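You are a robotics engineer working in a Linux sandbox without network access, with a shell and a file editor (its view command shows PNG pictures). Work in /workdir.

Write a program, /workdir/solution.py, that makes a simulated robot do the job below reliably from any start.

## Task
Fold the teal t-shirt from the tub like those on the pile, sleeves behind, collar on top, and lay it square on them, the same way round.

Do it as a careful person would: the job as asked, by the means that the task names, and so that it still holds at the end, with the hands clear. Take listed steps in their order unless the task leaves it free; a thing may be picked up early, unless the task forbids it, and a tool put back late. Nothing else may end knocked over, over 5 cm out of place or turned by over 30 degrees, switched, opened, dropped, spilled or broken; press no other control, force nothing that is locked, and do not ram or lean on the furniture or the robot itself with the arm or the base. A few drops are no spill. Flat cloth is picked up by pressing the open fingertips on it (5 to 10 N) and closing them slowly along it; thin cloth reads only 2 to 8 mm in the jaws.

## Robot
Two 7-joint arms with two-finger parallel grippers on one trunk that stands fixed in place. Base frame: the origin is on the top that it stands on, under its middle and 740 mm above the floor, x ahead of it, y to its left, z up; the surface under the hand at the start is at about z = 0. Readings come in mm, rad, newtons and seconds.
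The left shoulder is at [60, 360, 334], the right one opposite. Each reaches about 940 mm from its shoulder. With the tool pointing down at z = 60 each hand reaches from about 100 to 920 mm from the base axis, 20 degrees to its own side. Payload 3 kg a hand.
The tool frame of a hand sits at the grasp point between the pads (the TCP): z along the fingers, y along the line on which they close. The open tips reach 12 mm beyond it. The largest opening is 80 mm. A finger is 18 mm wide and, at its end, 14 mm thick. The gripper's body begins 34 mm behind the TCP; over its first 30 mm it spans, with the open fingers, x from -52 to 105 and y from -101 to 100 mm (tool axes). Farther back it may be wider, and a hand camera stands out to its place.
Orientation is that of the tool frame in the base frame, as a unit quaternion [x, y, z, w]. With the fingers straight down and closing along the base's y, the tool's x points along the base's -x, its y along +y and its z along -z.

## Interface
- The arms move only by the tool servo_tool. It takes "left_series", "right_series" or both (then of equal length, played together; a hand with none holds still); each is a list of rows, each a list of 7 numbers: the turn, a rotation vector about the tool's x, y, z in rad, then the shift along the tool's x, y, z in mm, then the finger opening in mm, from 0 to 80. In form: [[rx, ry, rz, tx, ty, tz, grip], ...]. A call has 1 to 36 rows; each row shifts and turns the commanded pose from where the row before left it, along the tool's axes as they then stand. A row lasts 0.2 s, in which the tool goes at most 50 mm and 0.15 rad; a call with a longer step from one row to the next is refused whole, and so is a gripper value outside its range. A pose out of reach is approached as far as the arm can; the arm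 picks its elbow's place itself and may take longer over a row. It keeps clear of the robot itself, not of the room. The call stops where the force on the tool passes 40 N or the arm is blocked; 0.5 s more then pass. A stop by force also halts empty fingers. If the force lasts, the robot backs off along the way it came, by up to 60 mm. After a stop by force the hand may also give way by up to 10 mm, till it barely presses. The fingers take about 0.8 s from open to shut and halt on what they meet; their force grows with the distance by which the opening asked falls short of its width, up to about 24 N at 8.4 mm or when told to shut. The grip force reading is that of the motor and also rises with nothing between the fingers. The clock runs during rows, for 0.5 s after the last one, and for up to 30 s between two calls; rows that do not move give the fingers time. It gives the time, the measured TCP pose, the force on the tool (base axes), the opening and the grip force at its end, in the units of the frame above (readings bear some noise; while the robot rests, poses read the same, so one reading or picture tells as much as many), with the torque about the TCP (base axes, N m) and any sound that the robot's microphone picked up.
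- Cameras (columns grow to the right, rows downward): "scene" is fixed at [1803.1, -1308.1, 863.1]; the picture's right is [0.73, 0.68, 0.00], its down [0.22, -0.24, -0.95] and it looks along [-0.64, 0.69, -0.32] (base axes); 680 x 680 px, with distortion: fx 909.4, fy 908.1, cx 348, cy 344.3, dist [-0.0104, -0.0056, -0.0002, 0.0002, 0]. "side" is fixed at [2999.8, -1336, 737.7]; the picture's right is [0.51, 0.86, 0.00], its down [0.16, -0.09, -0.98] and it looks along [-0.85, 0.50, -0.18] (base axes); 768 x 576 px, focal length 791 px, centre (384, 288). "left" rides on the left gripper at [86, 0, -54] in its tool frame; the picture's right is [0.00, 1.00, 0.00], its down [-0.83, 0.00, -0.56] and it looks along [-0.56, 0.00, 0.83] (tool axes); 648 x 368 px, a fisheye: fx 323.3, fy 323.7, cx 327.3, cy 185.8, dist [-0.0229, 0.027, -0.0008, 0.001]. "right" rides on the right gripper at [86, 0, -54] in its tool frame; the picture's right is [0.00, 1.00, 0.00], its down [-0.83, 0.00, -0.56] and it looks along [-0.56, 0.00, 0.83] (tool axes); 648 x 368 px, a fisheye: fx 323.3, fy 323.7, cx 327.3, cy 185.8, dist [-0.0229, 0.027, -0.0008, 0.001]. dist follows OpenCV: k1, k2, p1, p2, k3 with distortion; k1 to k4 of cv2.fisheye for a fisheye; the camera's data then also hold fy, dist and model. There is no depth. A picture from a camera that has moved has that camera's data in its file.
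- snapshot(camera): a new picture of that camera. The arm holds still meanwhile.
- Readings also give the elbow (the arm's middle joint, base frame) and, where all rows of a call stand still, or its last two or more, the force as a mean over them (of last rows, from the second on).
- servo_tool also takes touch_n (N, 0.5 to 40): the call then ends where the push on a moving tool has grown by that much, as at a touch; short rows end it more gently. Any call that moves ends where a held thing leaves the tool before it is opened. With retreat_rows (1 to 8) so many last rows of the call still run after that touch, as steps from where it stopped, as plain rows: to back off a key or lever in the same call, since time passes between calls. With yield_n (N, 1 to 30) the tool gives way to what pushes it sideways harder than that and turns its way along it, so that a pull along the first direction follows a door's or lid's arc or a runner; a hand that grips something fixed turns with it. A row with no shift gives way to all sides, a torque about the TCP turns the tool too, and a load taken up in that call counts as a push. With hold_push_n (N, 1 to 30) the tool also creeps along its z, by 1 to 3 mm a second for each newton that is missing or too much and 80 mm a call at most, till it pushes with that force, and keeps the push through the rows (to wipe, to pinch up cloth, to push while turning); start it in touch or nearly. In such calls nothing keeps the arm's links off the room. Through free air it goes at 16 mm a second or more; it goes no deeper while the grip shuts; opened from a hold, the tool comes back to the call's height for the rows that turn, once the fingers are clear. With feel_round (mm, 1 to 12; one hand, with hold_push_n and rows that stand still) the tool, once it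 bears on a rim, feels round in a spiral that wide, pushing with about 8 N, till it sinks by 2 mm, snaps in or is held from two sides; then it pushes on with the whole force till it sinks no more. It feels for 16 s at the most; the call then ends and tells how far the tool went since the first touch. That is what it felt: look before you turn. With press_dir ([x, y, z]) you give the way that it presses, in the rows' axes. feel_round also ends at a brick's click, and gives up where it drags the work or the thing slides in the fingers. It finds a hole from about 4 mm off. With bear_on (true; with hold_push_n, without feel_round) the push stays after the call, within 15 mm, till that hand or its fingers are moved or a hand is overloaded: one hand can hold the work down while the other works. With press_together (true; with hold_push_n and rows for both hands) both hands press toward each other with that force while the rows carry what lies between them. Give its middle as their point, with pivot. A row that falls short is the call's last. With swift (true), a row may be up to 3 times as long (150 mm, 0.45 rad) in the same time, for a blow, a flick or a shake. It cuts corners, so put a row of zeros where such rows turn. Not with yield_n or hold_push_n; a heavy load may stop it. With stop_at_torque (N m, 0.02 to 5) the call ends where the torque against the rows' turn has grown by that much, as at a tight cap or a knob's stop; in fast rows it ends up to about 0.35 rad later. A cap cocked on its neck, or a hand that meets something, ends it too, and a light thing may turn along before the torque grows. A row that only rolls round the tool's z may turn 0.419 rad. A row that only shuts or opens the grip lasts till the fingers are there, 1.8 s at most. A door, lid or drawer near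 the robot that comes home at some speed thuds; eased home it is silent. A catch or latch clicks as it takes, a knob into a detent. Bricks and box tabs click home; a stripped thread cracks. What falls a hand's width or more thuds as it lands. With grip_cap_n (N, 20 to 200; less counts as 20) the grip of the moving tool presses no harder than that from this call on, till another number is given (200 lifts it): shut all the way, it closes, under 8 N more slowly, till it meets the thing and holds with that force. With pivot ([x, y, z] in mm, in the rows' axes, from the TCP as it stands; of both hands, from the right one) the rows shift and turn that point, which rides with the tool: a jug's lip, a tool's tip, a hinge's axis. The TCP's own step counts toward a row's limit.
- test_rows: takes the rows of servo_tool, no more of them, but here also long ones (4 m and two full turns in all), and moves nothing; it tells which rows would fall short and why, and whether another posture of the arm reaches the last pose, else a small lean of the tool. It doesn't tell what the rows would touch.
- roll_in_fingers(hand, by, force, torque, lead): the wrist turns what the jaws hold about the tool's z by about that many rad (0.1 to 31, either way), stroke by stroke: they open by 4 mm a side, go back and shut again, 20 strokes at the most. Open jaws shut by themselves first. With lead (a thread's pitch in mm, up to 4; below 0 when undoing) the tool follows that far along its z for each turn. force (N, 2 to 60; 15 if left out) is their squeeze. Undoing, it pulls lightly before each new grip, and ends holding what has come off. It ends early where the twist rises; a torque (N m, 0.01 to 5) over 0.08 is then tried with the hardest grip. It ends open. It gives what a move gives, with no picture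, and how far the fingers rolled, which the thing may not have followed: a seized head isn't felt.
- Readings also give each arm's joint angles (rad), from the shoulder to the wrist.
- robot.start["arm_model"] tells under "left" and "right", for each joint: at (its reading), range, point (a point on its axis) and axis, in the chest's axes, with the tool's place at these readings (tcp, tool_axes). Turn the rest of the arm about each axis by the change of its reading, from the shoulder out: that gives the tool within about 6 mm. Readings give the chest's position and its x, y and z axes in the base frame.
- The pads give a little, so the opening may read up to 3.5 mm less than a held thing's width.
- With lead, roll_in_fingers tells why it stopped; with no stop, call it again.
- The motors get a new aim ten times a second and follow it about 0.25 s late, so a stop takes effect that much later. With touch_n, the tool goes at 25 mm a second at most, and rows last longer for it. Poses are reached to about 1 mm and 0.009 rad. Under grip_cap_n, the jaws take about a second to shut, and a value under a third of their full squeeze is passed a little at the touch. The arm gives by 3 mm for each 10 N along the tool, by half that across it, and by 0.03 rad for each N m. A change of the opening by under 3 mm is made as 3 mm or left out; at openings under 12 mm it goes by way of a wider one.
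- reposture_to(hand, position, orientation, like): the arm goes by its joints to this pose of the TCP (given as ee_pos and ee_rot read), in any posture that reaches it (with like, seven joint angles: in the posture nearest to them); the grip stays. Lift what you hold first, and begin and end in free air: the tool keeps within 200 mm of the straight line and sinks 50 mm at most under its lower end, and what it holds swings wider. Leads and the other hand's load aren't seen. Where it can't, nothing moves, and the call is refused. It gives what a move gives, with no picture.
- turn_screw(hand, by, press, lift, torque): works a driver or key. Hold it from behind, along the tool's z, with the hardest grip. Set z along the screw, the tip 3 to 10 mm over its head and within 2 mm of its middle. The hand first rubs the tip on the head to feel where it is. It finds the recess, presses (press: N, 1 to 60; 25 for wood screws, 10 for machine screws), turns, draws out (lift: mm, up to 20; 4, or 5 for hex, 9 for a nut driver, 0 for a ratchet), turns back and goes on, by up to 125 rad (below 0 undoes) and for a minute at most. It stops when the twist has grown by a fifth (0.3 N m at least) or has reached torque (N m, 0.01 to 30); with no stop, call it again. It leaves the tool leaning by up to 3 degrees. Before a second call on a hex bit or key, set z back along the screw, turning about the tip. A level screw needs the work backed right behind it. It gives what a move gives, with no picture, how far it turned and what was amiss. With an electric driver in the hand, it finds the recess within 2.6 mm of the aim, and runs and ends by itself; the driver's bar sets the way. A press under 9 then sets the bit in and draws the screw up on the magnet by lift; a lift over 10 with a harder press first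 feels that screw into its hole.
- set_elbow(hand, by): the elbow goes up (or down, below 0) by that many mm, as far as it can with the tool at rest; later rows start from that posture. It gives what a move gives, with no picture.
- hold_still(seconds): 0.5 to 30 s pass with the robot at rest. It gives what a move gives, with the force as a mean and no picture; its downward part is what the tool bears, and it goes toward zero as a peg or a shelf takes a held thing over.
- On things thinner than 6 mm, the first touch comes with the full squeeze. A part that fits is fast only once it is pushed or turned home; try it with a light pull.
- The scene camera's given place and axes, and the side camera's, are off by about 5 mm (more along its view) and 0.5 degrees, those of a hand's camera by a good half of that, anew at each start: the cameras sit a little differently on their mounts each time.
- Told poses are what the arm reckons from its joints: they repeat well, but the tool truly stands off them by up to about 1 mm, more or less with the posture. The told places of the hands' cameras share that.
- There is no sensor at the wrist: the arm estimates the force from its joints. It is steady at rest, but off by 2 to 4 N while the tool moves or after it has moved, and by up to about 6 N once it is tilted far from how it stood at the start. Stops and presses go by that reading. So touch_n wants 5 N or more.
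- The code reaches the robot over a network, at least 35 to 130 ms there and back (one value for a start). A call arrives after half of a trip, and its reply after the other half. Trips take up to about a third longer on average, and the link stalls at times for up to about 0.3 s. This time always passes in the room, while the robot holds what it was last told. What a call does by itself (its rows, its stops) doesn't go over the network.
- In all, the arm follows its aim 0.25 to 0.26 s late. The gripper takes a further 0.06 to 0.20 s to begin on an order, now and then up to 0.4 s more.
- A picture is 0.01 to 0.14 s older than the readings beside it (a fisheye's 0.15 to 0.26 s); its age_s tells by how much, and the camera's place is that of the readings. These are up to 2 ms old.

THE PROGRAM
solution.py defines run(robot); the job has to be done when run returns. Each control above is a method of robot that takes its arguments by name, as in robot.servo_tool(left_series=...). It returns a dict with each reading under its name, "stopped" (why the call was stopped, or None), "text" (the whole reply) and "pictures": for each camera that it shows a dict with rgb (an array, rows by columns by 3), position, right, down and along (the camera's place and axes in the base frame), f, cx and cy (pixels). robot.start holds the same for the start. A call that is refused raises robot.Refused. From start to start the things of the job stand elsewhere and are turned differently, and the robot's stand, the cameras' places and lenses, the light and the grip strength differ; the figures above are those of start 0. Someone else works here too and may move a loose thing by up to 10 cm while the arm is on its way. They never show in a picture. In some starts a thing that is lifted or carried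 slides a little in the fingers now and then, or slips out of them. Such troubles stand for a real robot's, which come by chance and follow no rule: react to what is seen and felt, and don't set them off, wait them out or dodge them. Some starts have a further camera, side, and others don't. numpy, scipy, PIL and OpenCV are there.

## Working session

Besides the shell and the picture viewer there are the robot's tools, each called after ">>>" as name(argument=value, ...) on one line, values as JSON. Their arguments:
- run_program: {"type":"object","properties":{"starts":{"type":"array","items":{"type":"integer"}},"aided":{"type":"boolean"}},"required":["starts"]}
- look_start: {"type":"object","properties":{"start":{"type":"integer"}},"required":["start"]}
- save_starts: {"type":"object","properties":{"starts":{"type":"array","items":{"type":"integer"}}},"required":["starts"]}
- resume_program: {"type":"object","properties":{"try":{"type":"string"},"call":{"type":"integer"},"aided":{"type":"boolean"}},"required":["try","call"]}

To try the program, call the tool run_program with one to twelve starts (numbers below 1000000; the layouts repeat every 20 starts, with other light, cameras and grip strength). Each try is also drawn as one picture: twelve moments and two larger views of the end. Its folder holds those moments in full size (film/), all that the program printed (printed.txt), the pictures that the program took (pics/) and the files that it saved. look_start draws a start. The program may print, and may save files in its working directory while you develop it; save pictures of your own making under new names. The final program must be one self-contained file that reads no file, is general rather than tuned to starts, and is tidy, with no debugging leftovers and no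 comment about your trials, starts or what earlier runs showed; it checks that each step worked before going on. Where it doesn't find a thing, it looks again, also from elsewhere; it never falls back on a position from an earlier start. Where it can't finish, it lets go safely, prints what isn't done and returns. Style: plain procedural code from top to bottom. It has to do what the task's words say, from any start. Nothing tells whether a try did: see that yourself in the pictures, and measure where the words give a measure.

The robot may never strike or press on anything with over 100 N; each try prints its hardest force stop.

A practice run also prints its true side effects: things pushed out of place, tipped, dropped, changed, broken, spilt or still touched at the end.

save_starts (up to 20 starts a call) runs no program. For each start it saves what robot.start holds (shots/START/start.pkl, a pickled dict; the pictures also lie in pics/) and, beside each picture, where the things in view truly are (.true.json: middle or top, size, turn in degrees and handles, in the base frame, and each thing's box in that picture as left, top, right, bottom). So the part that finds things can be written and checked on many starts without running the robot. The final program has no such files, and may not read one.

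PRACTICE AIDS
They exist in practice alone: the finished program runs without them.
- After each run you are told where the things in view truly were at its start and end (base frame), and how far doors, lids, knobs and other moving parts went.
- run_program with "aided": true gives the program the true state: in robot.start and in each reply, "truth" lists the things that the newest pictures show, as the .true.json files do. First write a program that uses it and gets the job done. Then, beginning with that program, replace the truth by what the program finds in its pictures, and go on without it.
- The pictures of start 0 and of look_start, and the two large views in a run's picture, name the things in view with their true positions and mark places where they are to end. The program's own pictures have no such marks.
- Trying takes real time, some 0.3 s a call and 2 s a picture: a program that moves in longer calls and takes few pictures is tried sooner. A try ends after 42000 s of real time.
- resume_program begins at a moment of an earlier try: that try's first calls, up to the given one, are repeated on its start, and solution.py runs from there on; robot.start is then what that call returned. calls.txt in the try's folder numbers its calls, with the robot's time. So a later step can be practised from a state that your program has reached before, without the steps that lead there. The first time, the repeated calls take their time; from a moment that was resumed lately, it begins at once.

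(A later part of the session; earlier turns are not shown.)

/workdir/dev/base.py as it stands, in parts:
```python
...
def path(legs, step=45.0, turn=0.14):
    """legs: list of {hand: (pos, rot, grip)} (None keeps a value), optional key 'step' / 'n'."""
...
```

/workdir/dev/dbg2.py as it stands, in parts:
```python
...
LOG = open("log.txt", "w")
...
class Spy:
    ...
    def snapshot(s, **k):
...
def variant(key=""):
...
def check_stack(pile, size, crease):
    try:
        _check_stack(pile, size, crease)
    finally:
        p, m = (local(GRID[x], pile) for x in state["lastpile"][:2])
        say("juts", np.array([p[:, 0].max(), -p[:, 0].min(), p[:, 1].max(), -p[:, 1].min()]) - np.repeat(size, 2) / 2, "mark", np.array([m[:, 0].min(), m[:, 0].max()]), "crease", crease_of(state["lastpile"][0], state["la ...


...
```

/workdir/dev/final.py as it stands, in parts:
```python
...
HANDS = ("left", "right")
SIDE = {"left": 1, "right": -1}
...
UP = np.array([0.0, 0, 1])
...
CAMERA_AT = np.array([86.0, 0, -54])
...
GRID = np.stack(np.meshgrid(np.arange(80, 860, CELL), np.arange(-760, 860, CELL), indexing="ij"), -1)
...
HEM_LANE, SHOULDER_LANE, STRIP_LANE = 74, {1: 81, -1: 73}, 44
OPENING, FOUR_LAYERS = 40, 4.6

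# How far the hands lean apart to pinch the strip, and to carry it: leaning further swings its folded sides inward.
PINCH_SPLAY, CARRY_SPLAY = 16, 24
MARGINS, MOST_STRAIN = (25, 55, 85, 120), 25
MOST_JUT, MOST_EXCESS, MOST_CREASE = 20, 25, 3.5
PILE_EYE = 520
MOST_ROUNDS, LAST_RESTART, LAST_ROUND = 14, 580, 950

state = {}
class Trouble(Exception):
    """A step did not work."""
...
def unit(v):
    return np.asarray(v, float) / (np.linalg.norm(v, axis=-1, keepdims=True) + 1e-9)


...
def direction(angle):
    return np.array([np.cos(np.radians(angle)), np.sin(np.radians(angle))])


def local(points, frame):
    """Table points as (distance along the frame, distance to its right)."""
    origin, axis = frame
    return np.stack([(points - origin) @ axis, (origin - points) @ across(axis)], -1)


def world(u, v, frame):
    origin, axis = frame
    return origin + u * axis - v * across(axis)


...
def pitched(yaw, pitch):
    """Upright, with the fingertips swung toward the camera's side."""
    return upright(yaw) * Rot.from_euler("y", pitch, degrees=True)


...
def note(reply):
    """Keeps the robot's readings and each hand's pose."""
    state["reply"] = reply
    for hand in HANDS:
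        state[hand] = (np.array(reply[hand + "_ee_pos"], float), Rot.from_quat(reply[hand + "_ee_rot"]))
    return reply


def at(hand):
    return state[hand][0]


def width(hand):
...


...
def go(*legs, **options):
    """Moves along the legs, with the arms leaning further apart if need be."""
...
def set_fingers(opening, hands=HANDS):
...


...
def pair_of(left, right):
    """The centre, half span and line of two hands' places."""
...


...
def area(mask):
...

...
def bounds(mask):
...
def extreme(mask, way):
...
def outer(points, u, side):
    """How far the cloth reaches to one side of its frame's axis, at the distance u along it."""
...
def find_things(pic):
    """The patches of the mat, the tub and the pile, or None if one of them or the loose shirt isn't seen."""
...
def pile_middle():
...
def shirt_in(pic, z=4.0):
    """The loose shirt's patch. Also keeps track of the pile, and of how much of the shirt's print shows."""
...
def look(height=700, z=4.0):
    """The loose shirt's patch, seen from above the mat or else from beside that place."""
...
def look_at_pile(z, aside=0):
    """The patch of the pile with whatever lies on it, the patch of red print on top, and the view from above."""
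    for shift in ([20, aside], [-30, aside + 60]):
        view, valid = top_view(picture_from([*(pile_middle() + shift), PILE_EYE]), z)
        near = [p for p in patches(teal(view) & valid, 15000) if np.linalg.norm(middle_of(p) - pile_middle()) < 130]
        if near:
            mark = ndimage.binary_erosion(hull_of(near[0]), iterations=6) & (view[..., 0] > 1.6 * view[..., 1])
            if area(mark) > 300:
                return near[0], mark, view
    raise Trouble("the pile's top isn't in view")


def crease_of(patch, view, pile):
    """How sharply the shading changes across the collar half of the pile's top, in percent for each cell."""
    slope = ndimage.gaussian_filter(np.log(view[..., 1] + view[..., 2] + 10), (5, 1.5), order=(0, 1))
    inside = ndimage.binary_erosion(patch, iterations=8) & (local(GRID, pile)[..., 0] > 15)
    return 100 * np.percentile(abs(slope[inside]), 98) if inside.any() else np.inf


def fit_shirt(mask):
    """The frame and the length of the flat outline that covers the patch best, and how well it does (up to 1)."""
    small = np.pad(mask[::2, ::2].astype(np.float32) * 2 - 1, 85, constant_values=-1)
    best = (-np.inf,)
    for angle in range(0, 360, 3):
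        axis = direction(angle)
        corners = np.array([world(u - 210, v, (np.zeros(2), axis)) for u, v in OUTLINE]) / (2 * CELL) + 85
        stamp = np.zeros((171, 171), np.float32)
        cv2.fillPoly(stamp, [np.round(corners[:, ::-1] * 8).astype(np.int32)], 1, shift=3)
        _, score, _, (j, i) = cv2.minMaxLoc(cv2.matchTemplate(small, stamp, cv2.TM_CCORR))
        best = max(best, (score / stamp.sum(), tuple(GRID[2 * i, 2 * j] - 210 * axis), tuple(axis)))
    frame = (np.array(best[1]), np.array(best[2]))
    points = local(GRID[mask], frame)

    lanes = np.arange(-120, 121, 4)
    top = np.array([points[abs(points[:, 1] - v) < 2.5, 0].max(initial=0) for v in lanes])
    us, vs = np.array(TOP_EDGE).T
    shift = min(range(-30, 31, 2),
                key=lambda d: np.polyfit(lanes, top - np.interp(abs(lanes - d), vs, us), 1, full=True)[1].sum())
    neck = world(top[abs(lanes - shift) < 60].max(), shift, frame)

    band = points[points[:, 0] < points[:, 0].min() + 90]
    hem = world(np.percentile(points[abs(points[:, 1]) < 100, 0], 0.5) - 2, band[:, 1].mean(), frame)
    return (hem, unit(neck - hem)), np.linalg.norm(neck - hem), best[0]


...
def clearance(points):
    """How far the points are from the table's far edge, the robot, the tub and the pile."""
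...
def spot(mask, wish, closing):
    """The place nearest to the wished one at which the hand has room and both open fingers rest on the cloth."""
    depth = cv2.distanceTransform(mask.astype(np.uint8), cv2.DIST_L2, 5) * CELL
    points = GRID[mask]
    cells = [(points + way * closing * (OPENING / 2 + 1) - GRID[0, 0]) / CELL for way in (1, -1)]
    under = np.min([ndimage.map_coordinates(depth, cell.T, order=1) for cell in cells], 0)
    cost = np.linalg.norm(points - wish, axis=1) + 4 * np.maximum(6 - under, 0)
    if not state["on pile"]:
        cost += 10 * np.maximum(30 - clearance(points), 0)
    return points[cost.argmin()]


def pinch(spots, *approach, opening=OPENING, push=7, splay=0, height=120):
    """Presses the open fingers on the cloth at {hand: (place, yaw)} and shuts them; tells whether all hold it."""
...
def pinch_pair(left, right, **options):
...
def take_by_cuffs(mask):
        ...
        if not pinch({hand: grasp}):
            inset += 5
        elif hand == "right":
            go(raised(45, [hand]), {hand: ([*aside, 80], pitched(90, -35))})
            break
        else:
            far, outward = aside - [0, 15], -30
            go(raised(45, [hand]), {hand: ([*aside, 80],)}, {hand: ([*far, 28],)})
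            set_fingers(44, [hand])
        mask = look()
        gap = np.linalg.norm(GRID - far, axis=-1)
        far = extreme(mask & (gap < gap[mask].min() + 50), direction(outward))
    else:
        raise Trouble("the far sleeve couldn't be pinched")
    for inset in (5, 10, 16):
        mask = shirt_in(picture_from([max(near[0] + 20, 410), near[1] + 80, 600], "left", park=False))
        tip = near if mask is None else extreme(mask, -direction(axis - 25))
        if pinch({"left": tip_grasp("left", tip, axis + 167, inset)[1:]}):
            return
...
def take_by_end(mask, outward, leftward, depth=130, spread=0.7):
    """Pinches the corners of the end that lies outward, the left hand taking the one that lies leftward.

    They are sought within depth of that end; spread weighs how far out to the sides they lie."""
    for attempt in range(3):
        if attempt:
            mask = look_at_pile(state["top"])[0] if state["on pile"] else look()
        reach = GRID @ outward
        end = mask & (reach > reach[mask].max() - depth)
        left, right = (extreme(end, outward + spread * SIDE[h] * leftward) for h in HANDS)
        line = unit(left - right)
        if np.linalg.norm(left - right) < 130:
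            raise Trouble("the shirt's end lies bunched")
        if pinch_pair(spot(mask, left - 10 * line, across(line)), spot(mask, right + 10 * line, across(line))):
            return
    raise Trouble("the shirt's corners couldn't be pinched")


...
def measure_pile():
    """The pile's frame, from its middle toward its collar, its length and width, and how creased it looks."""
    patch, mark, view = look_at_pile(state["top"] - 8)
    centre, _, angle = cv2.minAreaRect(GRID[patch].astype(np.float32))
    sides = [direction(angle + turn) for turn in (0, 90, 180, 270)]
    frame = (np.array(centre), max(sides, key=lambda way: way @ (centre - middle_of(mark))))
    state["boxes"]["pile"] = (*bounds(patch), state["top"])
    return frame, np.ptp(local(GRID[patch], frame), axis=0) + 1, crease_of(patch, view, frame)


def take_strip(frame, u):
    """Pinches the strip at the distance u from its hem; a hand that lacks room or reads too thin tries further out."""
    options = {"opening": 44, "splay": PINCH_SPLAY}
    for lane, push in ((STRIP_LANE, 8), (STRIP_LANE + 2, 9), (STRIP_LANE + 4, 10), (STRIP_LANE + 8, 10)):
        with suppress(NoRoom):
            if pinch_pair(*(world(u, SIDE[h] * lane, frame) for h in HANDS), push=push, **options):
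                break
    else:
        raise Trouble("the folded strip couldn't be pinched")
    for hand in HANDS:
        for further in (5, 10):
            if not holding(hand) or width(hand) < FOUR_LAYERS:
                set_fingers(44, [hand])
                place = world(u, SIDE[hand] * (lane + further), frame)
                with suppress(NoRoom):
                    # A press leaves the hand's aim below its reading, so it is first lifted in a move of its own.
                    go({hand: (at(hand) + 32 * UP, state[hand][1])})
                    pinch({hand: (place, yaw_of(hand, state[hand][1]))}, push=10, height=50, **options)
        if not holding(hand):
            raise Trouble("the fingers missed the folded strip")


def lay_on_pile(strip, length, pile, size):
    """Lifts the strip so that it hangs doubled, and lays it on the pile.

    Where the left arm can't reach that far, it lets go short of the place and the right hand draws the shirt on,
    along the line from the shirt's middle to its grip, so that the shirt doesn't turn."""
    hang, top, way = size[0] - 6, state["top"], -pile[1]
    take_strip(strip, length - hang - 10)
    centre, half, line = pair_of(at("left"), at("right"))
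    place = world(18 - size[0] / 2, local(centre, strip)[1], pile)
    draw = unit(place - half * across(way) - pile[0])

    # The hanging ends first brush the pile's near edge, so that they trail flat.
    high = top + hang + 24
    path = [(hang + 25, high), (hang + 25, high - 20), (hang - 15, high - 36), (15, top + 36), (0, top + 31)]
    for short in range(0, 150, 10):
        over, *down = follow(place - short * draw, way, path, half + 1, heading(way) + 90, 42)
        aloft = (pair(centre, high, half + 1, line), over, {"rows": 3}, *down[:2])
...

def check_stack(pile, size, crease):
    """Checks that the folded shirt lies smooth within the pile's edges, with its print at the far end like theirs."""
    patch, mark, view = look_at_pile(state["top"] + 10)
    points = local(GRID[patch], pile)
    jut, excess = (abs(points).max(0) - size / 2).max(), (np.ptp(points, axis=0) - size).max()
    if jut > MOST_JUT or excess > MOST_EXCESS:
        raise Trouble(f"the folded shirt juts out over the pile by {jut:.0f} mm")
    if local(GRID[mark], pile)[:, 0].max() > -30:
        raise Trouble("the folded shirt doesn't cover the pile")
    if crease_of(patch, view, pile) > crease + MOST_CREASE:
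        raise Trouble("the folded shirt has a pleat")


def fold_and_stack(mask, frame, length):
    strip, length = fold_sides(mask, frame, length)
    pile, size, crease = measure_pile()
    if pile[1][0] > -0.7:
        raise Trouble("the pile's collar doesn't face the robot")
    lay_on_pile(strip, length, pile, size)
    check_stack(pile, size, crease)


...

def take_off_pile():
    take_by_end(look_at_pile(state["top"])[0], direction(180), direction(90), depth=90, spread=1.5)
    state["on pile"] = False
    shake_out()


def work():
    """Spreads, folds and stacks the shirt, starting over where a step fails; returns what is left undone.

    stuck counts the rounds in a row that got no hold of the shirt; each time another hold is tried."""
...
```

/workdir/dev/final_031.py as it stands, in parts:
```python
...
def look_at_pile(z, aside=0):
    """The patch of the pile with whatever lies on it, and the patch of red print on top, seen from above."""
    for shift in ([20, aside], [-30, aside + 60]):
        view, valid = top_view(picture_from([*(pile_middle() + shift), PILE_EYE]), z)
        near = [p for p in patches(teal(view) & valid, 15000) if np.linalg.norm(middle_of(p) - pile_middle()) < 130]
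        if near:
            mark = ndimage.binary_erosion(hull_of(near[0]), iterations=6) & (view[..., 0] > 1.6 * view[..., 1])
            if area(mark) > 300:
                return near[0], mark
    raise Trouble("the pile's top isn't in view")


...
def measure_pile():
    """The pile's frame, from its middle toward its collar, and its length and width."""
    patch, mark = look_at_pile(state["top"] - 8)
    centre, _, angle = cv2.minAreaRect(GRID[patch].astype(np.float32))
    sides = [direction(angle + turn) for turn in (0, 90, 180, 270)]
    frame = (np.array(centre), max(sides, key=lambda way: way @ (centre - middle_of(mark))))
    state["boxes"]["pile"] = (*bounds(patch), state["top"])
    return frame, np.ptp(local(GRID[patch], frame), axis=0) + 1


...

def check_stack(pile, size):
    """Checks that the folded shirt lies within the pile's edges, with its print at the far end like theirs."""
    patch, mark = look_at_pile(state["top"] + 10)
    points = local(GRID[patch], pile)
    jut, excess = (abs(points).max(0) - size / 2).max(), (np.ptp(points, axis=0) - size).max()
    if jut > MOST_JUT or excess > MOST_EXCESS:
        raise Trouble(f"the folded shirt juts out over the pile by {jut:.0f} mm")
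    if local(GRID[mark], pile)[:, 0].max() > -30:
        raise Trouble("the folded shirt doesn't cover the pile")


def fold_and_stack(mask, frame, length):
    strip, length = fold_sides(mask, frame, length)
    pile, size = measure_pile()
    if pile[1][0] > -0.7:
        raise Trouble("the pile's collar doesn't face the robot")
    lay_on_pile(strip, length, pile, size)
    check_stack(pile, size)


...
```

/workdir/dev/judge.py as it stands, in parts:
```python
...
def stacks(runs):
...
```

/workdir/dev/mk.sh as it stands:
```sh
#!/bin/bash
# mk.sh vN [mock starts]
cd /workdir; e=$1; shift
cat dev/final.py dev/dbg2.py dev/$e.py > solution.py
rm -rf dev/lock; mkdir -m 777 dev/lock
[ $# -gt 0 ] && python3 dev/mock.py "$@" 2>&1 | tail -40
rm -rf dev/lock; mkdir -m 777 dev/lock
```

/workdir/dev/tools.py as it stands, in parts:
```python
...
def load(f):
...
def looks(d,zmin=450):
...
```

View /tmp/a.png

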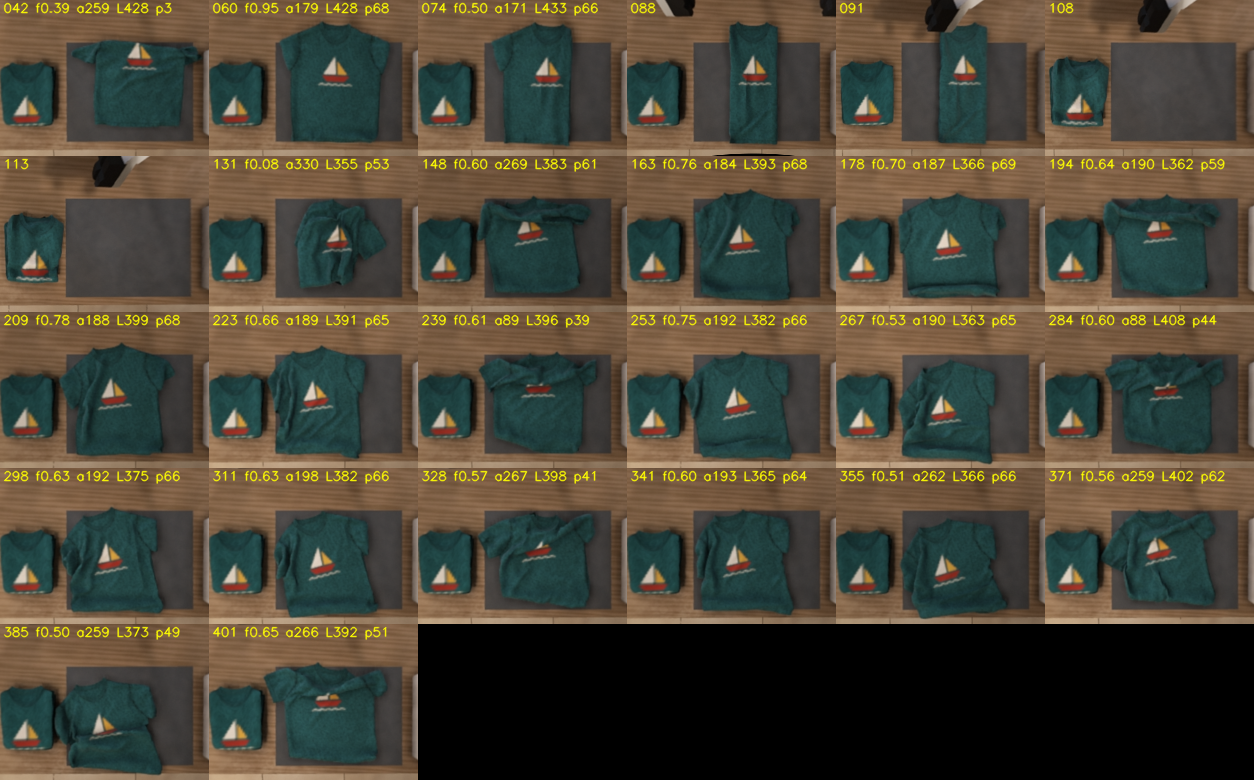

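View /tmp/b.png

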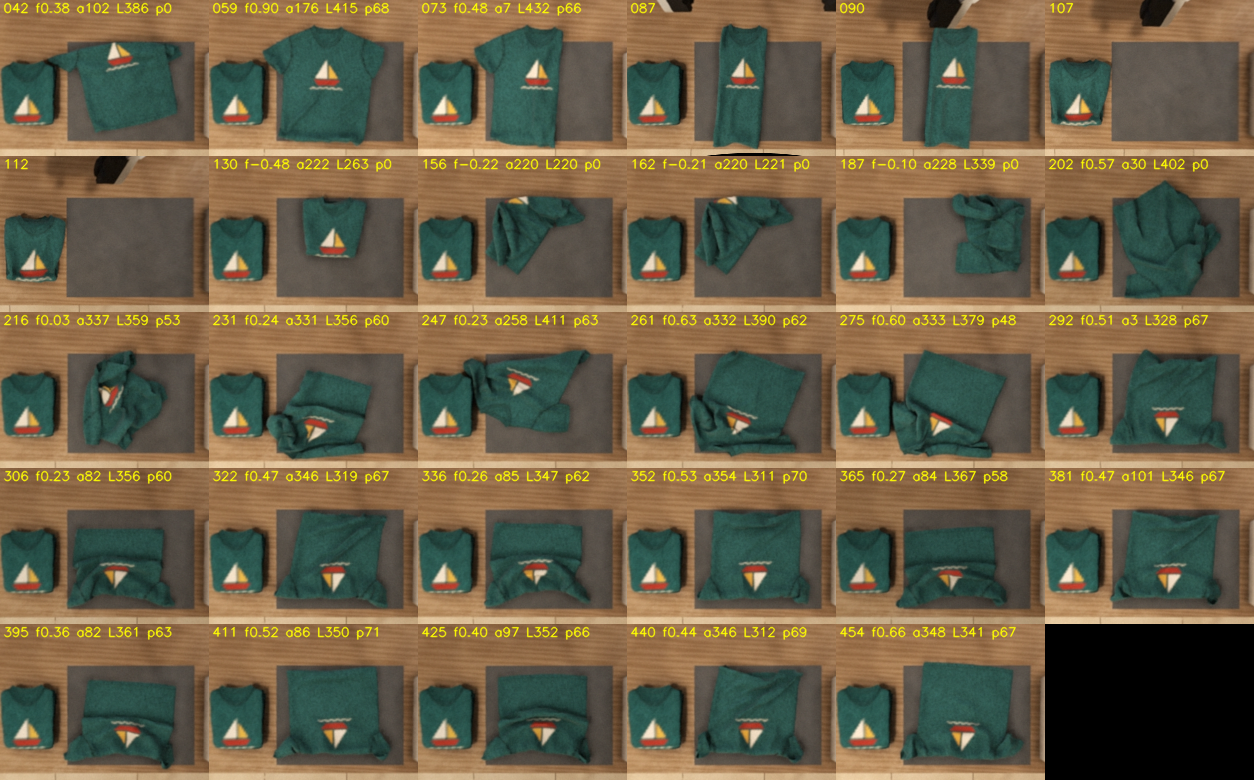

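View /tmp/c.png

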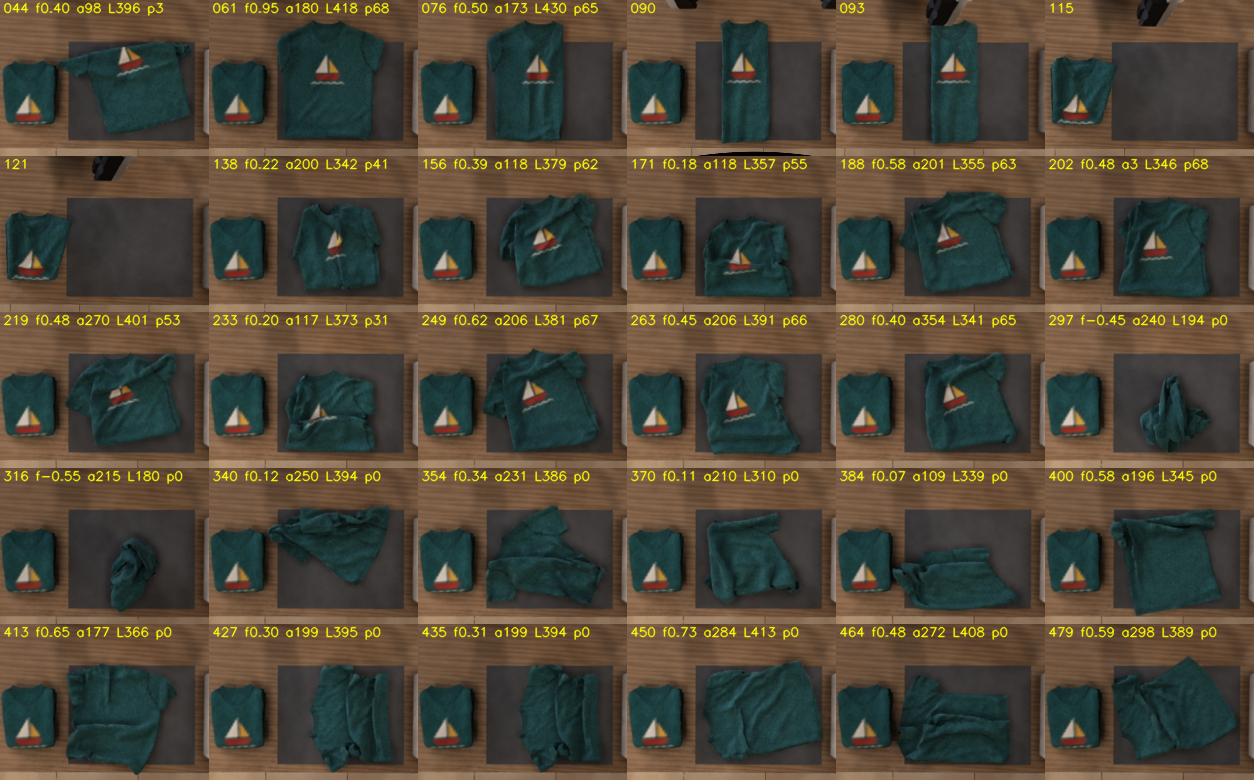

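```bash
cd /workdir
python3 dev/judge.py 034; python3 - <<'E'
from PIL import Image
im=Image.open('/tmp/m.png'); im.crop((0,0,im.width,im.height)).resize((int(im.width*1.25),int(im.height*1.25))).save('/tmp/m.png')
E
grep -n snapshot runs/034_start358/calls.txt | sed -n 8,14p; for s in 343 353 358; do awk '{printf "%s", substr($4,1,2)=="te"?"t":(substr($4,1,2)=="se"?"M":"S")}' runs/034_start$s/calls.txt | cut -c66-100; echo; done
```

```text
034_343 juts [ 9 -1 42 -6] ex [ 9 36] fill 0.68 rough 6.7 (pile 2.6)
034_346 juts [ 8 -2 19 -2] ex [ 5 17] fill 0.72 rough 4.1 (pile 2.9)
034_347 juts [ 8  4 11 -4] ex [11  7] fill 0.88 rough 3.1 (pile 2.7)
034_348 juts [14 -4  6  2] ex [9 7] fill 0.73 rough 3.6 (pile 2.5)
034_349 juts [-4  2  9  6] ex [-3 15] fill 0.72 rough 3.5 (pile 2.7)
034_350 juts [ 8 -4  1  3] ex [3 5] fill 0.75 rough 4.6 (pile 2.6)
034_351 juts [ 3  4 15 -3] ex [ 7 12] fill 0.69 rough 2.9 (pile 2.6)
034_353 juts [ 7  3 17 -5] ex [10 12] fill 0.85 rough 7.5 (pile 2.7)
034_355 juts [-1  0 12  0] ex [-1 12] fill 0.73 rough 3.3 (pile 2.7)
034_356 juts [11 -1 12  2] ex [10 14] fill 0.73 rough 5.3 (pile 2.3)
034_358 juts [-2  0 19 -3] ex [-3 17] fill 0.73 rough 2.9 (pile 2.6)
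034_359 juts [ 9 -2  6 14] ex [ 7 20] fill 0.70 rough 3.2 (pile 2.5)
59:59 104.6 s snapshot
70:70 126.6 s snapshot
73:73 129.6 s snapshot
87:87 153.4 s snapshot
92:92 157.3 s snapshot
107:107 185.9 s snapshot
115:115 199.7 s snapshot
tMtMStMStMMttMMtMtMMtMtMtMSMMtMStMM

tMtMStMStMMttMMtMtMtMSMMtMStMMtMtMt

tMtMStMStMMttMMtMtMtMSMMtMStMMtMtMt
```

View /tmp/m.png

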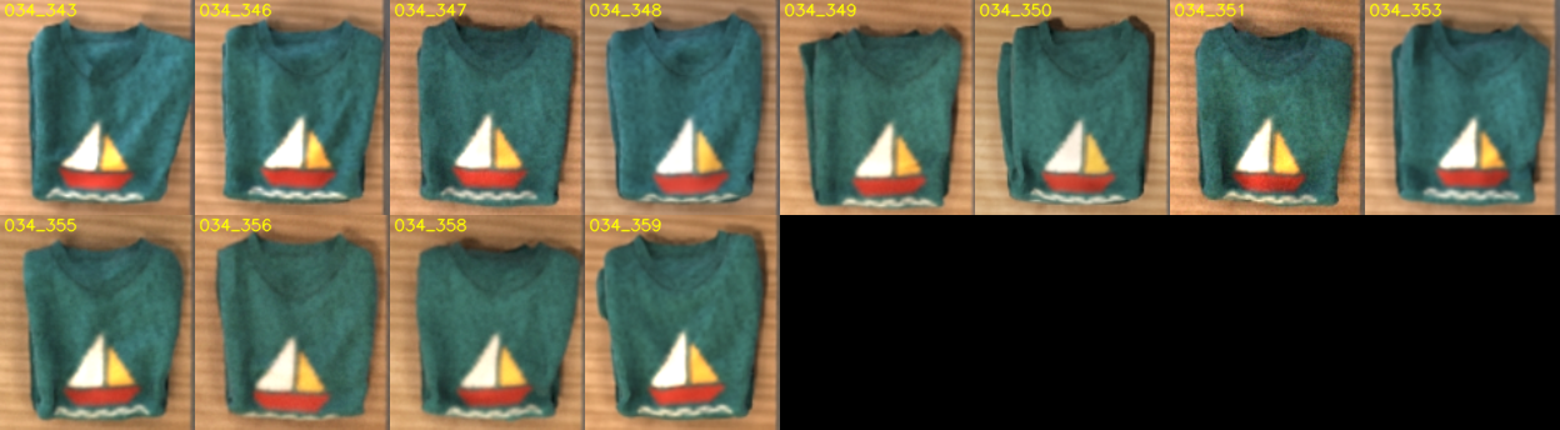

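```bash
cd /workdir && python3 - <<'E'
import sys; sys.path.insert(0,'/workdir/dev')
import numpy as np, final as F
from tools import load
d='/workdir/runs/034_start358/pics/'
mat,tub,pile=F.find_things(load(d+'004_right.png'))
print(F.bounds(mat),F.bounds(tub),F.bounds(pile),F.area(pile))
F.state.update({'boxes':{'pile':(*F.bounds(pile),42)},'top':42,'pile area':F.area(pile),'edge':F.bounds(mat)[1][0]})
frame,L,fit=F.fit_shirt(F.shirt_in(load(d+'059_right.png')))
mask=F.shirt_in(load(d+'087_right.png'),8.0); points=F.local(F.GRID[mask],frame); st=np.arange(30,370,10)
slope,off=np.polyfit(st,[(F.outer(points,u,1)-F.outer(points,u,-1))/2 for u in st],1)
o=F.world(0,off,frame); fr=(o,F.unit(F.world(100,off+100*slope,frame)-o)); print(fr,F.local(F.GRID[mask],fr)[:,0].max(),[(round(F.outer(points,u,1)),round(F.outer(points,u,-1))) for u in (40,130,220,300,360)])
from judge import stacks
for n,f,s,b,c in stacks(['034']):
    if n.endswith('358'): print(f,s,F.bounds(b[0]))
E
sed -n 66,78p runs/034_start358/calls.txt
```

```text
(array([ 356., -190.]), array([708., 260.])) (array([384., 304.]), array([706., 580.])) (array([ 426., -436.]), array([ 650., -238.])) 41692.0
(array([713.16494346, -39.69199066]), array([-0.99800493,  0.06313609])) 417.4983622058311 [(79, 87), (80, 83), (80, 83), (79, 87), (81, 86)]
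(array([ 536., -323.]), array([-1.0000000e+00,  1.2246468e-16])) [213. 179.] (array([ 430., -412.]), array([ 642., -234.]))
66 119.2 s test_rows
67 120.6 s servo_tool
68 120.7 s test_rows
69 126.5 s servo_tool
70 126.6 s snapshot
71 126.9 s test_rows
72 129.5 s servo_tool
73 129.6 s snapshot
74 129.9 s test_rows
75 134.7 s servo_tool
76 137.6 s servo_tool
77 137.9 s test_rows
78 138.1 s test_rows
```

```bash
cd /workdir && cat > dev/v27.py <<'E'


def setup():
    pass


def run(robot):
    spy = Spy(robot)
    a = np.array
    state.update({"robot": spy, "grip": dict.fromkeys(HANDS, 80), "on pile": False, "edge": 708, "centre": a([518., 20]), "top": 42.0, "pile area": 41692.,
                  "boxes": {"tub": (a([384., 278]), a([706., 580]), 72), "pile": (a([430., -412]), a([642., -234]), 42)}})
    note(robot.start)
    strip, length, pile, size = (a([713.2, -39.7]), unit([-0.998, 0.0631])), 417.5, (a([536., -323]), a([-1., 0])), a([213., 179])
    try:
        experiment(strip, length, pile, size, *VARIANTS[variant()])
    except Exception:
        traceback.print_exc(file=LOG)
        LOG.flush()
        print("EXC", traceback.format_exc()[-250:])
    print(time.strftime("%H:%M"))


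def experiment(strip, length, pile, size, opening, push, stations):
    global in_reach
    in_reach = lambda tracks: True
    for k, u in enumerate(stations):
        left, right = (world(u, SIDE[h] * STRIP_LANE, strip) for h in HANDS)
        centre, half, line = pair_of(left, right)
        options = dict(opening=opening, push=push, splay=PINCH_SPLAY)
        if k:
            set_fingers(opening)
            go({h: (at(h) + 45 * UP, state[h][1]) for h in HANDS})
            pinch({"left": (left, line - 180), "right": (right, line)}, height=55, **options)
        else:
            pinch_pair(left, right, **options)
        print(opening, push, u, [width(h) for h in HANDS], [round(at(h)[2], 1) for h in HANDS], [state["reply"][h + "_contact_force"][2] for h in HANDS])


VARIANTS = [(62, 8, (200, 125, 50)), (44, 8, (200, 125, 50)), (62, 12, (205, 130, 55)), (44, 13, (205, 130, 55))]
E
dev/mk.sh v27
```

```text
(no output)
```

>>> resume_program(try="034_start358", call=73)

```text
start 358: the program ran to its end; ended at 159 s after 10 calls; force stops 0; side effects: child tee is still touched; picture: runs/035_start358/film.png
truly, at the start (base frame, mm): teal t-shirt middle [483.0, 135.0, 31.0], its own corners (two of the hem, then the upper outer ends) [[481.0, 169.0, 8.0], [468.0, 146.0, 1.0], [385.0, 102.0, 1.0], [587.0, 133.0, 2.0]], the middle of its top edge [488.0, 87.0, 2.0], 21% lying open; white washing tub middle [543.0, 407.0, 35.0], turned 89.0 degrees; folded teal t-shirt middle [534.0, -325.0, 31.0], turned 91.0 degrees; folded teal t-shirt middle [535.0, -328.0, 10.0], turned 89.0 degrees
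truly, at the end (base frame, mm): teal t-shirt middle [518.0, -31.0, 8.0], its own corners (two of the hem, then the upper outer ends) [[684.0, -72.0, 1.0], [682.0, -43.0, 10.0], [416.0, -76.0, 1.0], [420.0, 42.0, 10.0]], the middle of its top edge [330.0, -8.0, 2.0], 41% lying open; new diaphragm middle [525.0, -10.0, -172.0], turned 90.0 degrees; white spares tray middle [525.0, -10.0, -179.0], turned 90.0 degrees; caddy divider middle [512.0, 108.0, -147.0], turned 90.0 degrees; fill valve body middle [520.0, -160.0, -142.0], turned 90.0 degrees; caddy divider middle [512.0, 148.0, -147.0], turned 90.0 degrees; folded teal t-shirt middle [534.0, -325.0, 31.0], turned 91.0 degrees; folded teal t-shirt middle [535.0, -328.0, 10.0], turned 89.0 degrees; caddy grid middle [515.0, 205.0, -169.0], turned 90.0 degrees; cream drip tray middle [480.0, 200.0, -174.0], turned 90.0 degrees; caddy handle middle [420.0, 200.0, -146.0], turned 90.0 degrees; red tray middle [360.0, -90.0, -172.0], turned 90.0 degrees; thumb nut middle [538.0, -65.0, -324.0], turned 90.0 degrees; thumb nut middle [538.0, -125.0, -324.0], turned 90.0 degrees; caddy grid middle [515.0, 283.0, -169.0], turned 90.0 degrees; thumb nut middle [538.0, -185.0, -324.0], turned 90.0 degrees
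62 8 200 [6.2, 7.1] [np.float64(18.0), np.float64(19.2)] [10.6, 11.3]
62 8 125 [7.4, 7.4] [np.float64(18.2), np.float64(18.7)] [7.3, 9.0]
62 8 50 [7.8, 9.0] [np.float64(18.5), np.float64(19.4)] [10.3, 7.8]
22:55
```

>>> resume_program(try="034_start358", call=73)

```text
start 358: the program ran to its end; ended at 157 s after 10 calls; force stops 0; side effects: child tee is still touched; picture: runs/036_start358/film.png
truly, at the start (base frame, mm): teal t-shirt middle [483.0, 135.0, 31.0], its own corners (two of the hem, then the upper outer ends) [[481.0, 169.0, 8.0], [468.0, 146.0, 1.0], [385.0, 102.0, 1.0], [587.0, 133.0, 2.0]], the middle of its top edge [488.0, 87.0, 2.0], 21% lying open; white washing tub middle [543.0, 407.0, 35.0], turned 89.0 degrees; folded teal t-shirt middle [534.0, -325.0, 31.0], turned 91.0 degrees; folded teal t-shirt middle [535.0, -328.0, 10.0], turned 89.0 degrees
truly, at the end (base frame, mm): teal t-shirt middle [513.0, -34.0, 8.0], its own corners (two of the hem, then the upper outer ends) [[696.0, -72.0, 2.0], [690.0, -42.0, 10.0], [411.0, -81.0, 1.0], [412.0, 36.0, 10.0]], the middle of its top edge [323.0, -17.0, 2.0], 42% lying open; new diaphragm middle [525.0, -10.0, -172.0], turned 90.0 degrees; white spares tray middle [525.0, -10.0, -179.0], turned 90.0 degrees; caddy divider middle [512.0, 108.0, -147.0], turned 90.0 degrees; fill valve body middle [520.0, -160.0, -142.0], turned 90.0 degrees; caddy divider middle [512.0, 148.0, -147.0], turned 90.0 degrees; folded teal t-shirt middle [534.0, -325.0, 31.0], turned 91.0 degrees; folded teal t-shirt middle [535.0, -328.0, 10.0], turned 89.0 degrees; caddy grid middle [515.0, 205.0, -169.0], turned 90.0 degrees; cream drip tray middle [480.0, 200.0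, -174.0], turned 90.0 degrees; caddy handle middle [420.0, 200.0, -146.0], turned 90.0 degrees; red tray middle [360.0, -90.0, -172.0], turned 90.0 degrees; thumb nut middle [538.0, -65.0, -324.0], turned 90.0 degrees; thumb nut middle [538.0, -125.0, -324.0], turned 90.0 degrees; caddy grid middle [515.0, 283.0, -169.0], turned 90.0 degrees; thumb nut middle [538.0, -185.0, -324.0], turned 90.0 degrees
44 8 200 [6.8, 5.6] [np.float64(18.4), np.float64(18.6)] [8.7, 11.6]
44 8 125 [6.8, 7.1] [np.float64(18.3), np.float64(18.6)] [6.9, 8.3]
44 8 50 [5.0, 6.2] [np.float64(18.4), np.float64(19.7)] [7.8, 9.2]
23:08
```

>>> resume_program(try="034_start358", call=73)

```text
start 358: the program ran to its end; ended at 155 s after 10 calls; force stops 0; side effects: child tee is still touched; picture: runs/037_start358/film.png
truly, at the start (base frame, mm): teal t-shirt middle [483.0, 135.0, 31.0], its own corners (two of the hem, then the upper outer ends) [[481.0, 169.0, 8.0], [468.0, 146.0, 1.0], [385.0, 102.0, 1.0], [587.0, 133.0, 2.0]], the middle of its top edge [488.0, 87.0, 2.0], 21% lying open; white washing tub middle [543.0, 407.0, 35.0], turned 89.0 degrees; folded teal t-shirt middle [534.0, -325.0, 31.0], turned 91.0 degrees; folded teal t-shirt middle [535.0, -328.0, 10.0], turned 89.0 degrees
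truly, at the end (base frame, mm): teal t-shirt middle [517.0, -32.0, 8.0], its own corners (two of the hem, then the upper outer ends) [[680.0, -70.0, 1.0], [679.0, -48.0, 9.0], [416.0, -79.0, 1.0], [419.0, 40.0, 9.0]], the middle of its top edge [330.0, -12.0, 2.0], 41% lying open; new diaphragm middle [525.0, -10.0, -172.0], turned 90.0 degrees; white spares tray middle [525.0, -10.0, -179.0], turned 90.0 degrees; caddy divider middle [512.0, 108.0, -147.0], turned 90.0 degrees; fill valve body middle [520.0, -160.0, -142.0], turned 90.0 degrees; caddy divider middle [512.0, 148.0, -147.0], turned 90.0 degrees; folded teal t-shirt middle [534.0, -325.0, 31.0], turned 91.0 degrees; folded teal t-shirt middle [535.0, -328.0, 10.0], turned 89.0 degrees; caddy grid middle [515.0, 205.0, -169.0], turned 90.0 degrees; cream drip tray middle [480.0, 200.0, -174.0], turned 90.0 degrees; caddy handle middle [420.0, 200.0, -146.0], turned 90.0 degrees; red tray middle [360.0, -90.0, -172.0], turned 90.0 degrees; thumb nut middle [538.0, -65.0, -324.0], turned 90.0 degrees; thumb nut middle [538.0, -125.0, -324.0], turned 90.0 degrees; caddy grid middle [515.0, 283.0, -169.0], turned 90.0 degrees; thumb nut middle [538.0, -185.0, -324.0], turned 90.0 degrees
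62 12 205 [8.1, 6.8] [np.float64(17.8), np.float64(19.2)] [12.4, 13.1]
62 12 130 [7.8, 7.4] [np.float64(18.0), np.float64(18.3)] [10.0, 12.8]
62 12 55 [7.8, 8.1] [np.float64(18.1), np.float64(19.4)] [12.2, 11.9]
23:19
```

>>> resume_program(try="034_start358", call=73)

```text
start 358: the program ran to its end; ended at 154 s after 10 calls; force stops 0; side effects: child tee is still touched; picture: runs/038_start358/film.png
truly, at the start (base frame, mm): teal t-shirt middle [483.0, 135.0, 31.0], its own corners (two of the hem, then the upper outer ends) [[481.0, 169.0, 8.0], [468.0, 146.0, 1.0], [385.0, 102.0, 1.0], [587.0, 133.0, 2.0]], the middle of its top edge [488.0, 87.0, 2.0], 21% lying open; white washing tub middle [543.0, 407.0, 35.0], turned 89.0 degrees; folded teal t-shirt middle [534.0, -325.0, 31.0], turned 91.0 degrees; folded teal t-shirt middle [535.0, -328.0, 10.0], turned 89.0 degrees
truly, at the end (base frame, mm): teal t-shirt middle [512.0, -32.0, 7.0], its own corners (two of the hem, then the upper outer ends) [[694.0, -67.0, 3.0], [689.0, -39.0, 11.0], [410.0, -80.0, 1.0], [409.0, 38.0, 9.0]], the middle of its top edge [322.0, -17.0, 2.0], 42% lying open; new diaphragm middle [525.0, -10.0, -172.0], turned 90.0 degrees; white spares tray middle [525.0, -10.0, -179.0], turned 90.0 degrees; caddy divider middle [512.0, 108.0, -147.0], turned 90.0 degrees; fill valve body middle [520.0, -160.0, -142.0], turned 90.0 degrees; caddy divider middle [512.0, 148.0, -147.0], turned 90.0 degrees; folded teal t-shirt middle [534.0, -325.0, 31.0], turned 91.0 degrees; folded teal t-shirt middle [535.0, -328.0, 10.0], turned 89.0 degrees; caddy grid middle [515.0, 205.0, -169.0], turned 90.0 degrees; cream drip tray middle [480.0,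 200.0, -174.0], turned 90.0 degrees; caddy handle middle [420.0, 200.0, -146.0], turned 90.0 degrees; red tray middle [360.0, -90.0, -172.0], turned 90.0 degrees; thumb nut middle [538.0, -65.0, -324.0], turned 90.0 degrees; thumb nut middle [538.0, -125.0, -324.0], turned 90.0 degrees; caddy grid middle [515.0, 283.0, -169.0], turned 90.0 degrees; thumb nut middle [538.0, -185.0, -324.0], turned 90.0 degrees
44 13 205 [5.9, 6.2] [np.float64(17.7), np.float64(18.8)] [15.0, 12.3]
44 13 130 [7.1, 6.2] [np.float64(17.9), np.float64(18.2)] [13.7, 13.9]
44 13 55 [5.9, 7.1] [np.float64(17.8), np.float64(19.7)] [14.1, 14.1]
23:29
```

```bash
cd /workdir && python3 - <<'E'
s=open('dev/final.py').read()
def rep(a,b):
    global s
    assert s.count(a)==1,(s.count(a),a)
    s=s.replace(a,b)
rep("MOST_JUT, MOST_EXCESS, MOST_CREASE = 20, 25, 3.5","MOST_JUT, MOST_EXCESS = 28, 34")
rep("MOST_ROUNDS, LAST_RESTART, LAST_ROUND = 14, 580, 950","MOST_ROUNDS, LAST_RESTART, LAST_ROUND = 12, 480, 680")
rep("OPENING, FOUR_LAYERS = 40, 4.6\n","""
# The wider the fingers open, the more layers they pinch up.
OPENING, STRIP_OPENING, COLLAR_OPENING, FOUR_LAYERS = 40, 62, 24, 5.6
""")
rep('''    """The patch of the pile with whatever lies on it, the patch of red print on top, and the view from above."""''',
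'''    """The patch of the pile with whatever lies on it, and the patch of red print on top, seen from above."""''')
rep("return near[0], mark, view\n","return near[0], mark\n")
a=s.index("def crease_of"); b=s.index("def fit_shirt"); s=s[:a]+s[b:]
rep('''    """The pile's frame, from its middle toward its collar, its length and width, and how creased it looks."""
    patch, mark, view = look_at_pile(state["top"] - 8)''','''    """The pile's frame, from its middle toward its collar, and its length and width."""
    patch, mark = look_at_pile(state["top"] - 8)''')
rep(", crease_of(patch, view, frame)\n","\n")
rep('''def check_stack(pile, size, crease):
    """Checks that the folded shirt lies smooth within the pile's edges, with its print at the far end like theirs."""
    patch, mark, view = look_at_pile(state["top"] + 10)''','''def check_stack(pile, size):
    """Checks that the folded shirt lies within the pile's edges, with its print at the far end like theirs."""
    patch, mark = look_at_pile(state["top"] + 10)''')
rep('''    if crease_of(patch, view, pile) > crease + MOST_CREASE:
        raise Trouble("the folded shirt has a pleat")
''','')
rep("pile, size, crease = measure_pile()","pile, size = measure_pile()")
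rep("    check_stack(pile, size, crease)\n","    check_stack(pile, size)\n")
rep('''{"opening": 44, "splay": PINCH_SPLAY}''','''{"opening": STRIP_OPENING, "splay": PINCH_SPLAY}''')
rep('''    for lane, push in ((STRIP_LANE, 8), (STRIP_LANE + 2, 9), (STRIP_LANE + 4, 10), (STRIP_LANE + 8, 10)):
        with suppress(NoRoom):
            if pinch_pair(*(world(u, SIDE[h] * lane, frame) for h in HANDS), push=push, **options):''','''    for lane in STRIP_LANE + np.array([0, 2, 4, 8]):
        with suppress(NoRoom):
            if pinch_pair(*(world(u, SIDE[h] * lane, frame) for h in HANDS), **options):''')
rep('''"splay": PINCH_SPLAY}
    for lane''','''"push": 10, "splay": PINCH_SPLAY}
    for lane''')
rep("for further in (5, 10):","for further in (3, 7):")
rep("                set_fingers(44, [hand])\n                place","                set_fingers(STRIP_OPENING, [hand])\n                place")
rep("push=10, height=50, **options)","height=50, **options)")
rep('''    hang, top, way = size[0] - 6, state["top"], -pile[1]
    take_strip(strip, length - hang - 10)
''','''    take_strip(strip, length - size[0] - 4)
    ridge = STRIP_OPENING / 2
    hang, top, way = size[0] + 16 - ridge, state["top"], -pile[1]
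''')
rep("place = world(18 - size[0] / 2, local(centre, strip)[1], pile)","place = world(ridge - 4 - size[0] / 2, local(centre, strip)[1] - 3, pile)")
rep('''def take_off_pile():
    take_by_end(look_at_pile(state["top"])[0], direction(180), direction(90), depth=90, spread=1.5)
    state["on pile"] = False
''','''def take_off_pile():
    """Takes a badly folded shirt by the sides of its collar, so that its folds fall open, and lays it on the mat."""
    patch, aside = look_at_pile(state["top"] + 10)[0], GRID[..., 1] - pile_middle()[1]
    lanes = [patch & (abs(aside - 58 * SIDE[h]) < 6) for h in HANDS]
    places = [extreme(lane, direction(180)) + [COLLAR_OPENING / 2 + 4, 0] for lane in lanes if lane.any()]
    if len(places) < 2 or not pinch_pair(*places, opening=COLLAR_OPENING, push=5):
        raise Trouble("the shirt couldn't be taken off the pile again")
    state["on pile"] = False
''')
rep('''            mask = look_at_pile(state["top"])[0] if state["on pile"] else look()
''','''            mask = look()
''')
rep('''    if not state["on pile"]:
        cost += 10 * np.maximum(30 - clearance(points), 0)
''','''    cost += 10 * np.maximum(30 - clearance(points), 0)
''')
open('dev/final.py','w').write(s)
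d=open('dev/dbg2.py').read()
d=d.replace('check_stack(pile, size, crease)','check_stack(pile, size)').replace(''', "crease", crease_of(state["lastpile"][0], state["lastpile"][2], pile), crease)''',')')
open('dev/dbg2.py','w').write(d)
v=open('dev/v27.py').read(); v=v[:v.index('def experiment')]+'''def experiment(strip, length, pile, size, splay, redo):
    global CARRY_SPLAY
    CARRY_SPLAY = splay
    lay_on_pile(strip, length, pile, size)
    check_stack(pile, size)
    r = pitched(90, -20)
    go({"right": (np.array([*pile_middle(), 50]) - 330 * r.apply([-0.56, 0, 0.83]) - r.apply(CAMERA_AT), r)})
    state["robot"].snapshot(camera="right")
    if redo:
        take_off_pile()
        look()


VARIANTS = [(24, 0), (20, 1)]
'''
open('dev/v28.py','w').write(v)
E
awk 'length>120' dev/final.py; dev/mk.sh v23 0 3; dev/mk.sh v28
```

```text
VARIANT - top 43.7
The shirt is folded and lies on the pile.
0 t=162 cpu=4 ['([410,', '([680,'] ['11', '12'] 
VARIANT - top 45.3
The shirt is folded and lies on the pile.
3 t=151 cpu=4 ['([360,', '([620,'] ['11', '12'] t=8 right q7
```

>>> resume_program(try="034_start358", call=73)

```text
start 358: the program ran to its end; ended at 157 s after 17 calls; force stops 0; side effects: none; picture: runs/039_start358/film.png
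truly, at the start (base frame, mm): teal t-shirt middle [483.0, 135.0, 31.0], its own corners (two of the hem, then the upper outer ends) [[481.0, 169.0, 8.0], [468.0, 146.0, 1.0], [385.0, 102.0, 1.0], [587.0, 133.0, 2.0]], the middle of its top edge [488.0, 87.0, 2.0], 21% lying open; white washing tub middle [543.0, 407.0, 35.0], turned 89.0 degrees; folded teal t-shirt middle [534.0, -325.0, 31.0], turned 91.0 degrees; folded teal t-shirt middle [535.0, -328.0, 10.0], turned 89.0 degrees
truly, at the end (base frame, mm): teal t-shirt middle [537.0, -329.0, 57.0], its own corners (two of the hem, then the upper outer ends) [[436.0, -359.0, 50.0], [447.0, -310.0, 48.0], [510.0, -378.0, 60.0], [501.0, -273.0, 59.0]], the middle of its top edge [435.0, -325.0, 49.0], 24% lying open; folded teal t-shirt middle [534.0, -325.0, 31.0], turned 91.0 degrees; folded teal t-shirt middle [535.0, -328.0, 10.0], turned 89.0 degrees; white linen tray middle [435.0, -390.0, -170.0], turned 90.0 degrees; white washing tub middle [543.0, 407.0, 35.0], turned 89.0 degrees
23:40
```

>>> resume_program(try="034_start358", call=73)

```text
start 358: the program ran to its end; ended at 173 s after 26 calls; force stops 0; side effects: none; picture: runs/040_start358/film.png
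truly, at the start (base frame, mm): teal t-shirt middle [483.0, 135.0, 31.0], its own corners (two of the hem, then the upper outer ends) [[481.0, 169.0, 8.0], [468.0, 146.0, 1.0], [385.0, 102.0, 1.0], [587.0, 133.0, 2.0]], the middle of its top edge [488.0, 87.0, 2.0], 21% lying open; white washing tub middle [543.0, 407.0, 35.0], turned 89.0 degrees; folded teal t-shirt middle [534.0, -325.0, 31.0], turned 91.0 degrees; folded teal t-shirt middle [535.0, -328.0, 10.0], turned 89.0 degrees
truly, at the end (base frame, mm): teal t-shirt middle [536.0, -330.0, 56.0], its own corners (two of the hem, then the upper outer ends) [[445.0, -354.0, 46.0], [446.0, -318.0, 52.0], [505.0, -368.0, 53.0], [497.0, -276.0, 56.0]], the middle of its top edge [434.0, -319.0, 44.0], 24% lying open; folded teal t-shirt middle [534.0, -325.0, 31.0], turned 91.0 degrees; folded teal t-shirt middle [535.0, -328.0, 10.0], turned 89.0 degrees; white linen tray middle [435.0, -390.0, -170.0], turned 90.0 degrees; fill valve body middle [520.0, -160.0, -142.0], turned 90.0 degrees; red tray middle [360.0, -90.0, -172.0], turned 90.0 degrees; new diaphragm middle [525.0, -10.0, -172.0], turned 90.0 degrees; white spares tray middle [525.0, -10.0, -179.0], turned 90.0 degrees
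EXC File "solution.py", line 1006, in outer_
    out = inner(*a, **k)
  File "solution.py", line 896, in take_off_pile
    raise Trouble("the shirt couldn't be taken off the pile again")
<run_path>.Trouble: the shirt couldn't be taken off the pile again

23:58
```

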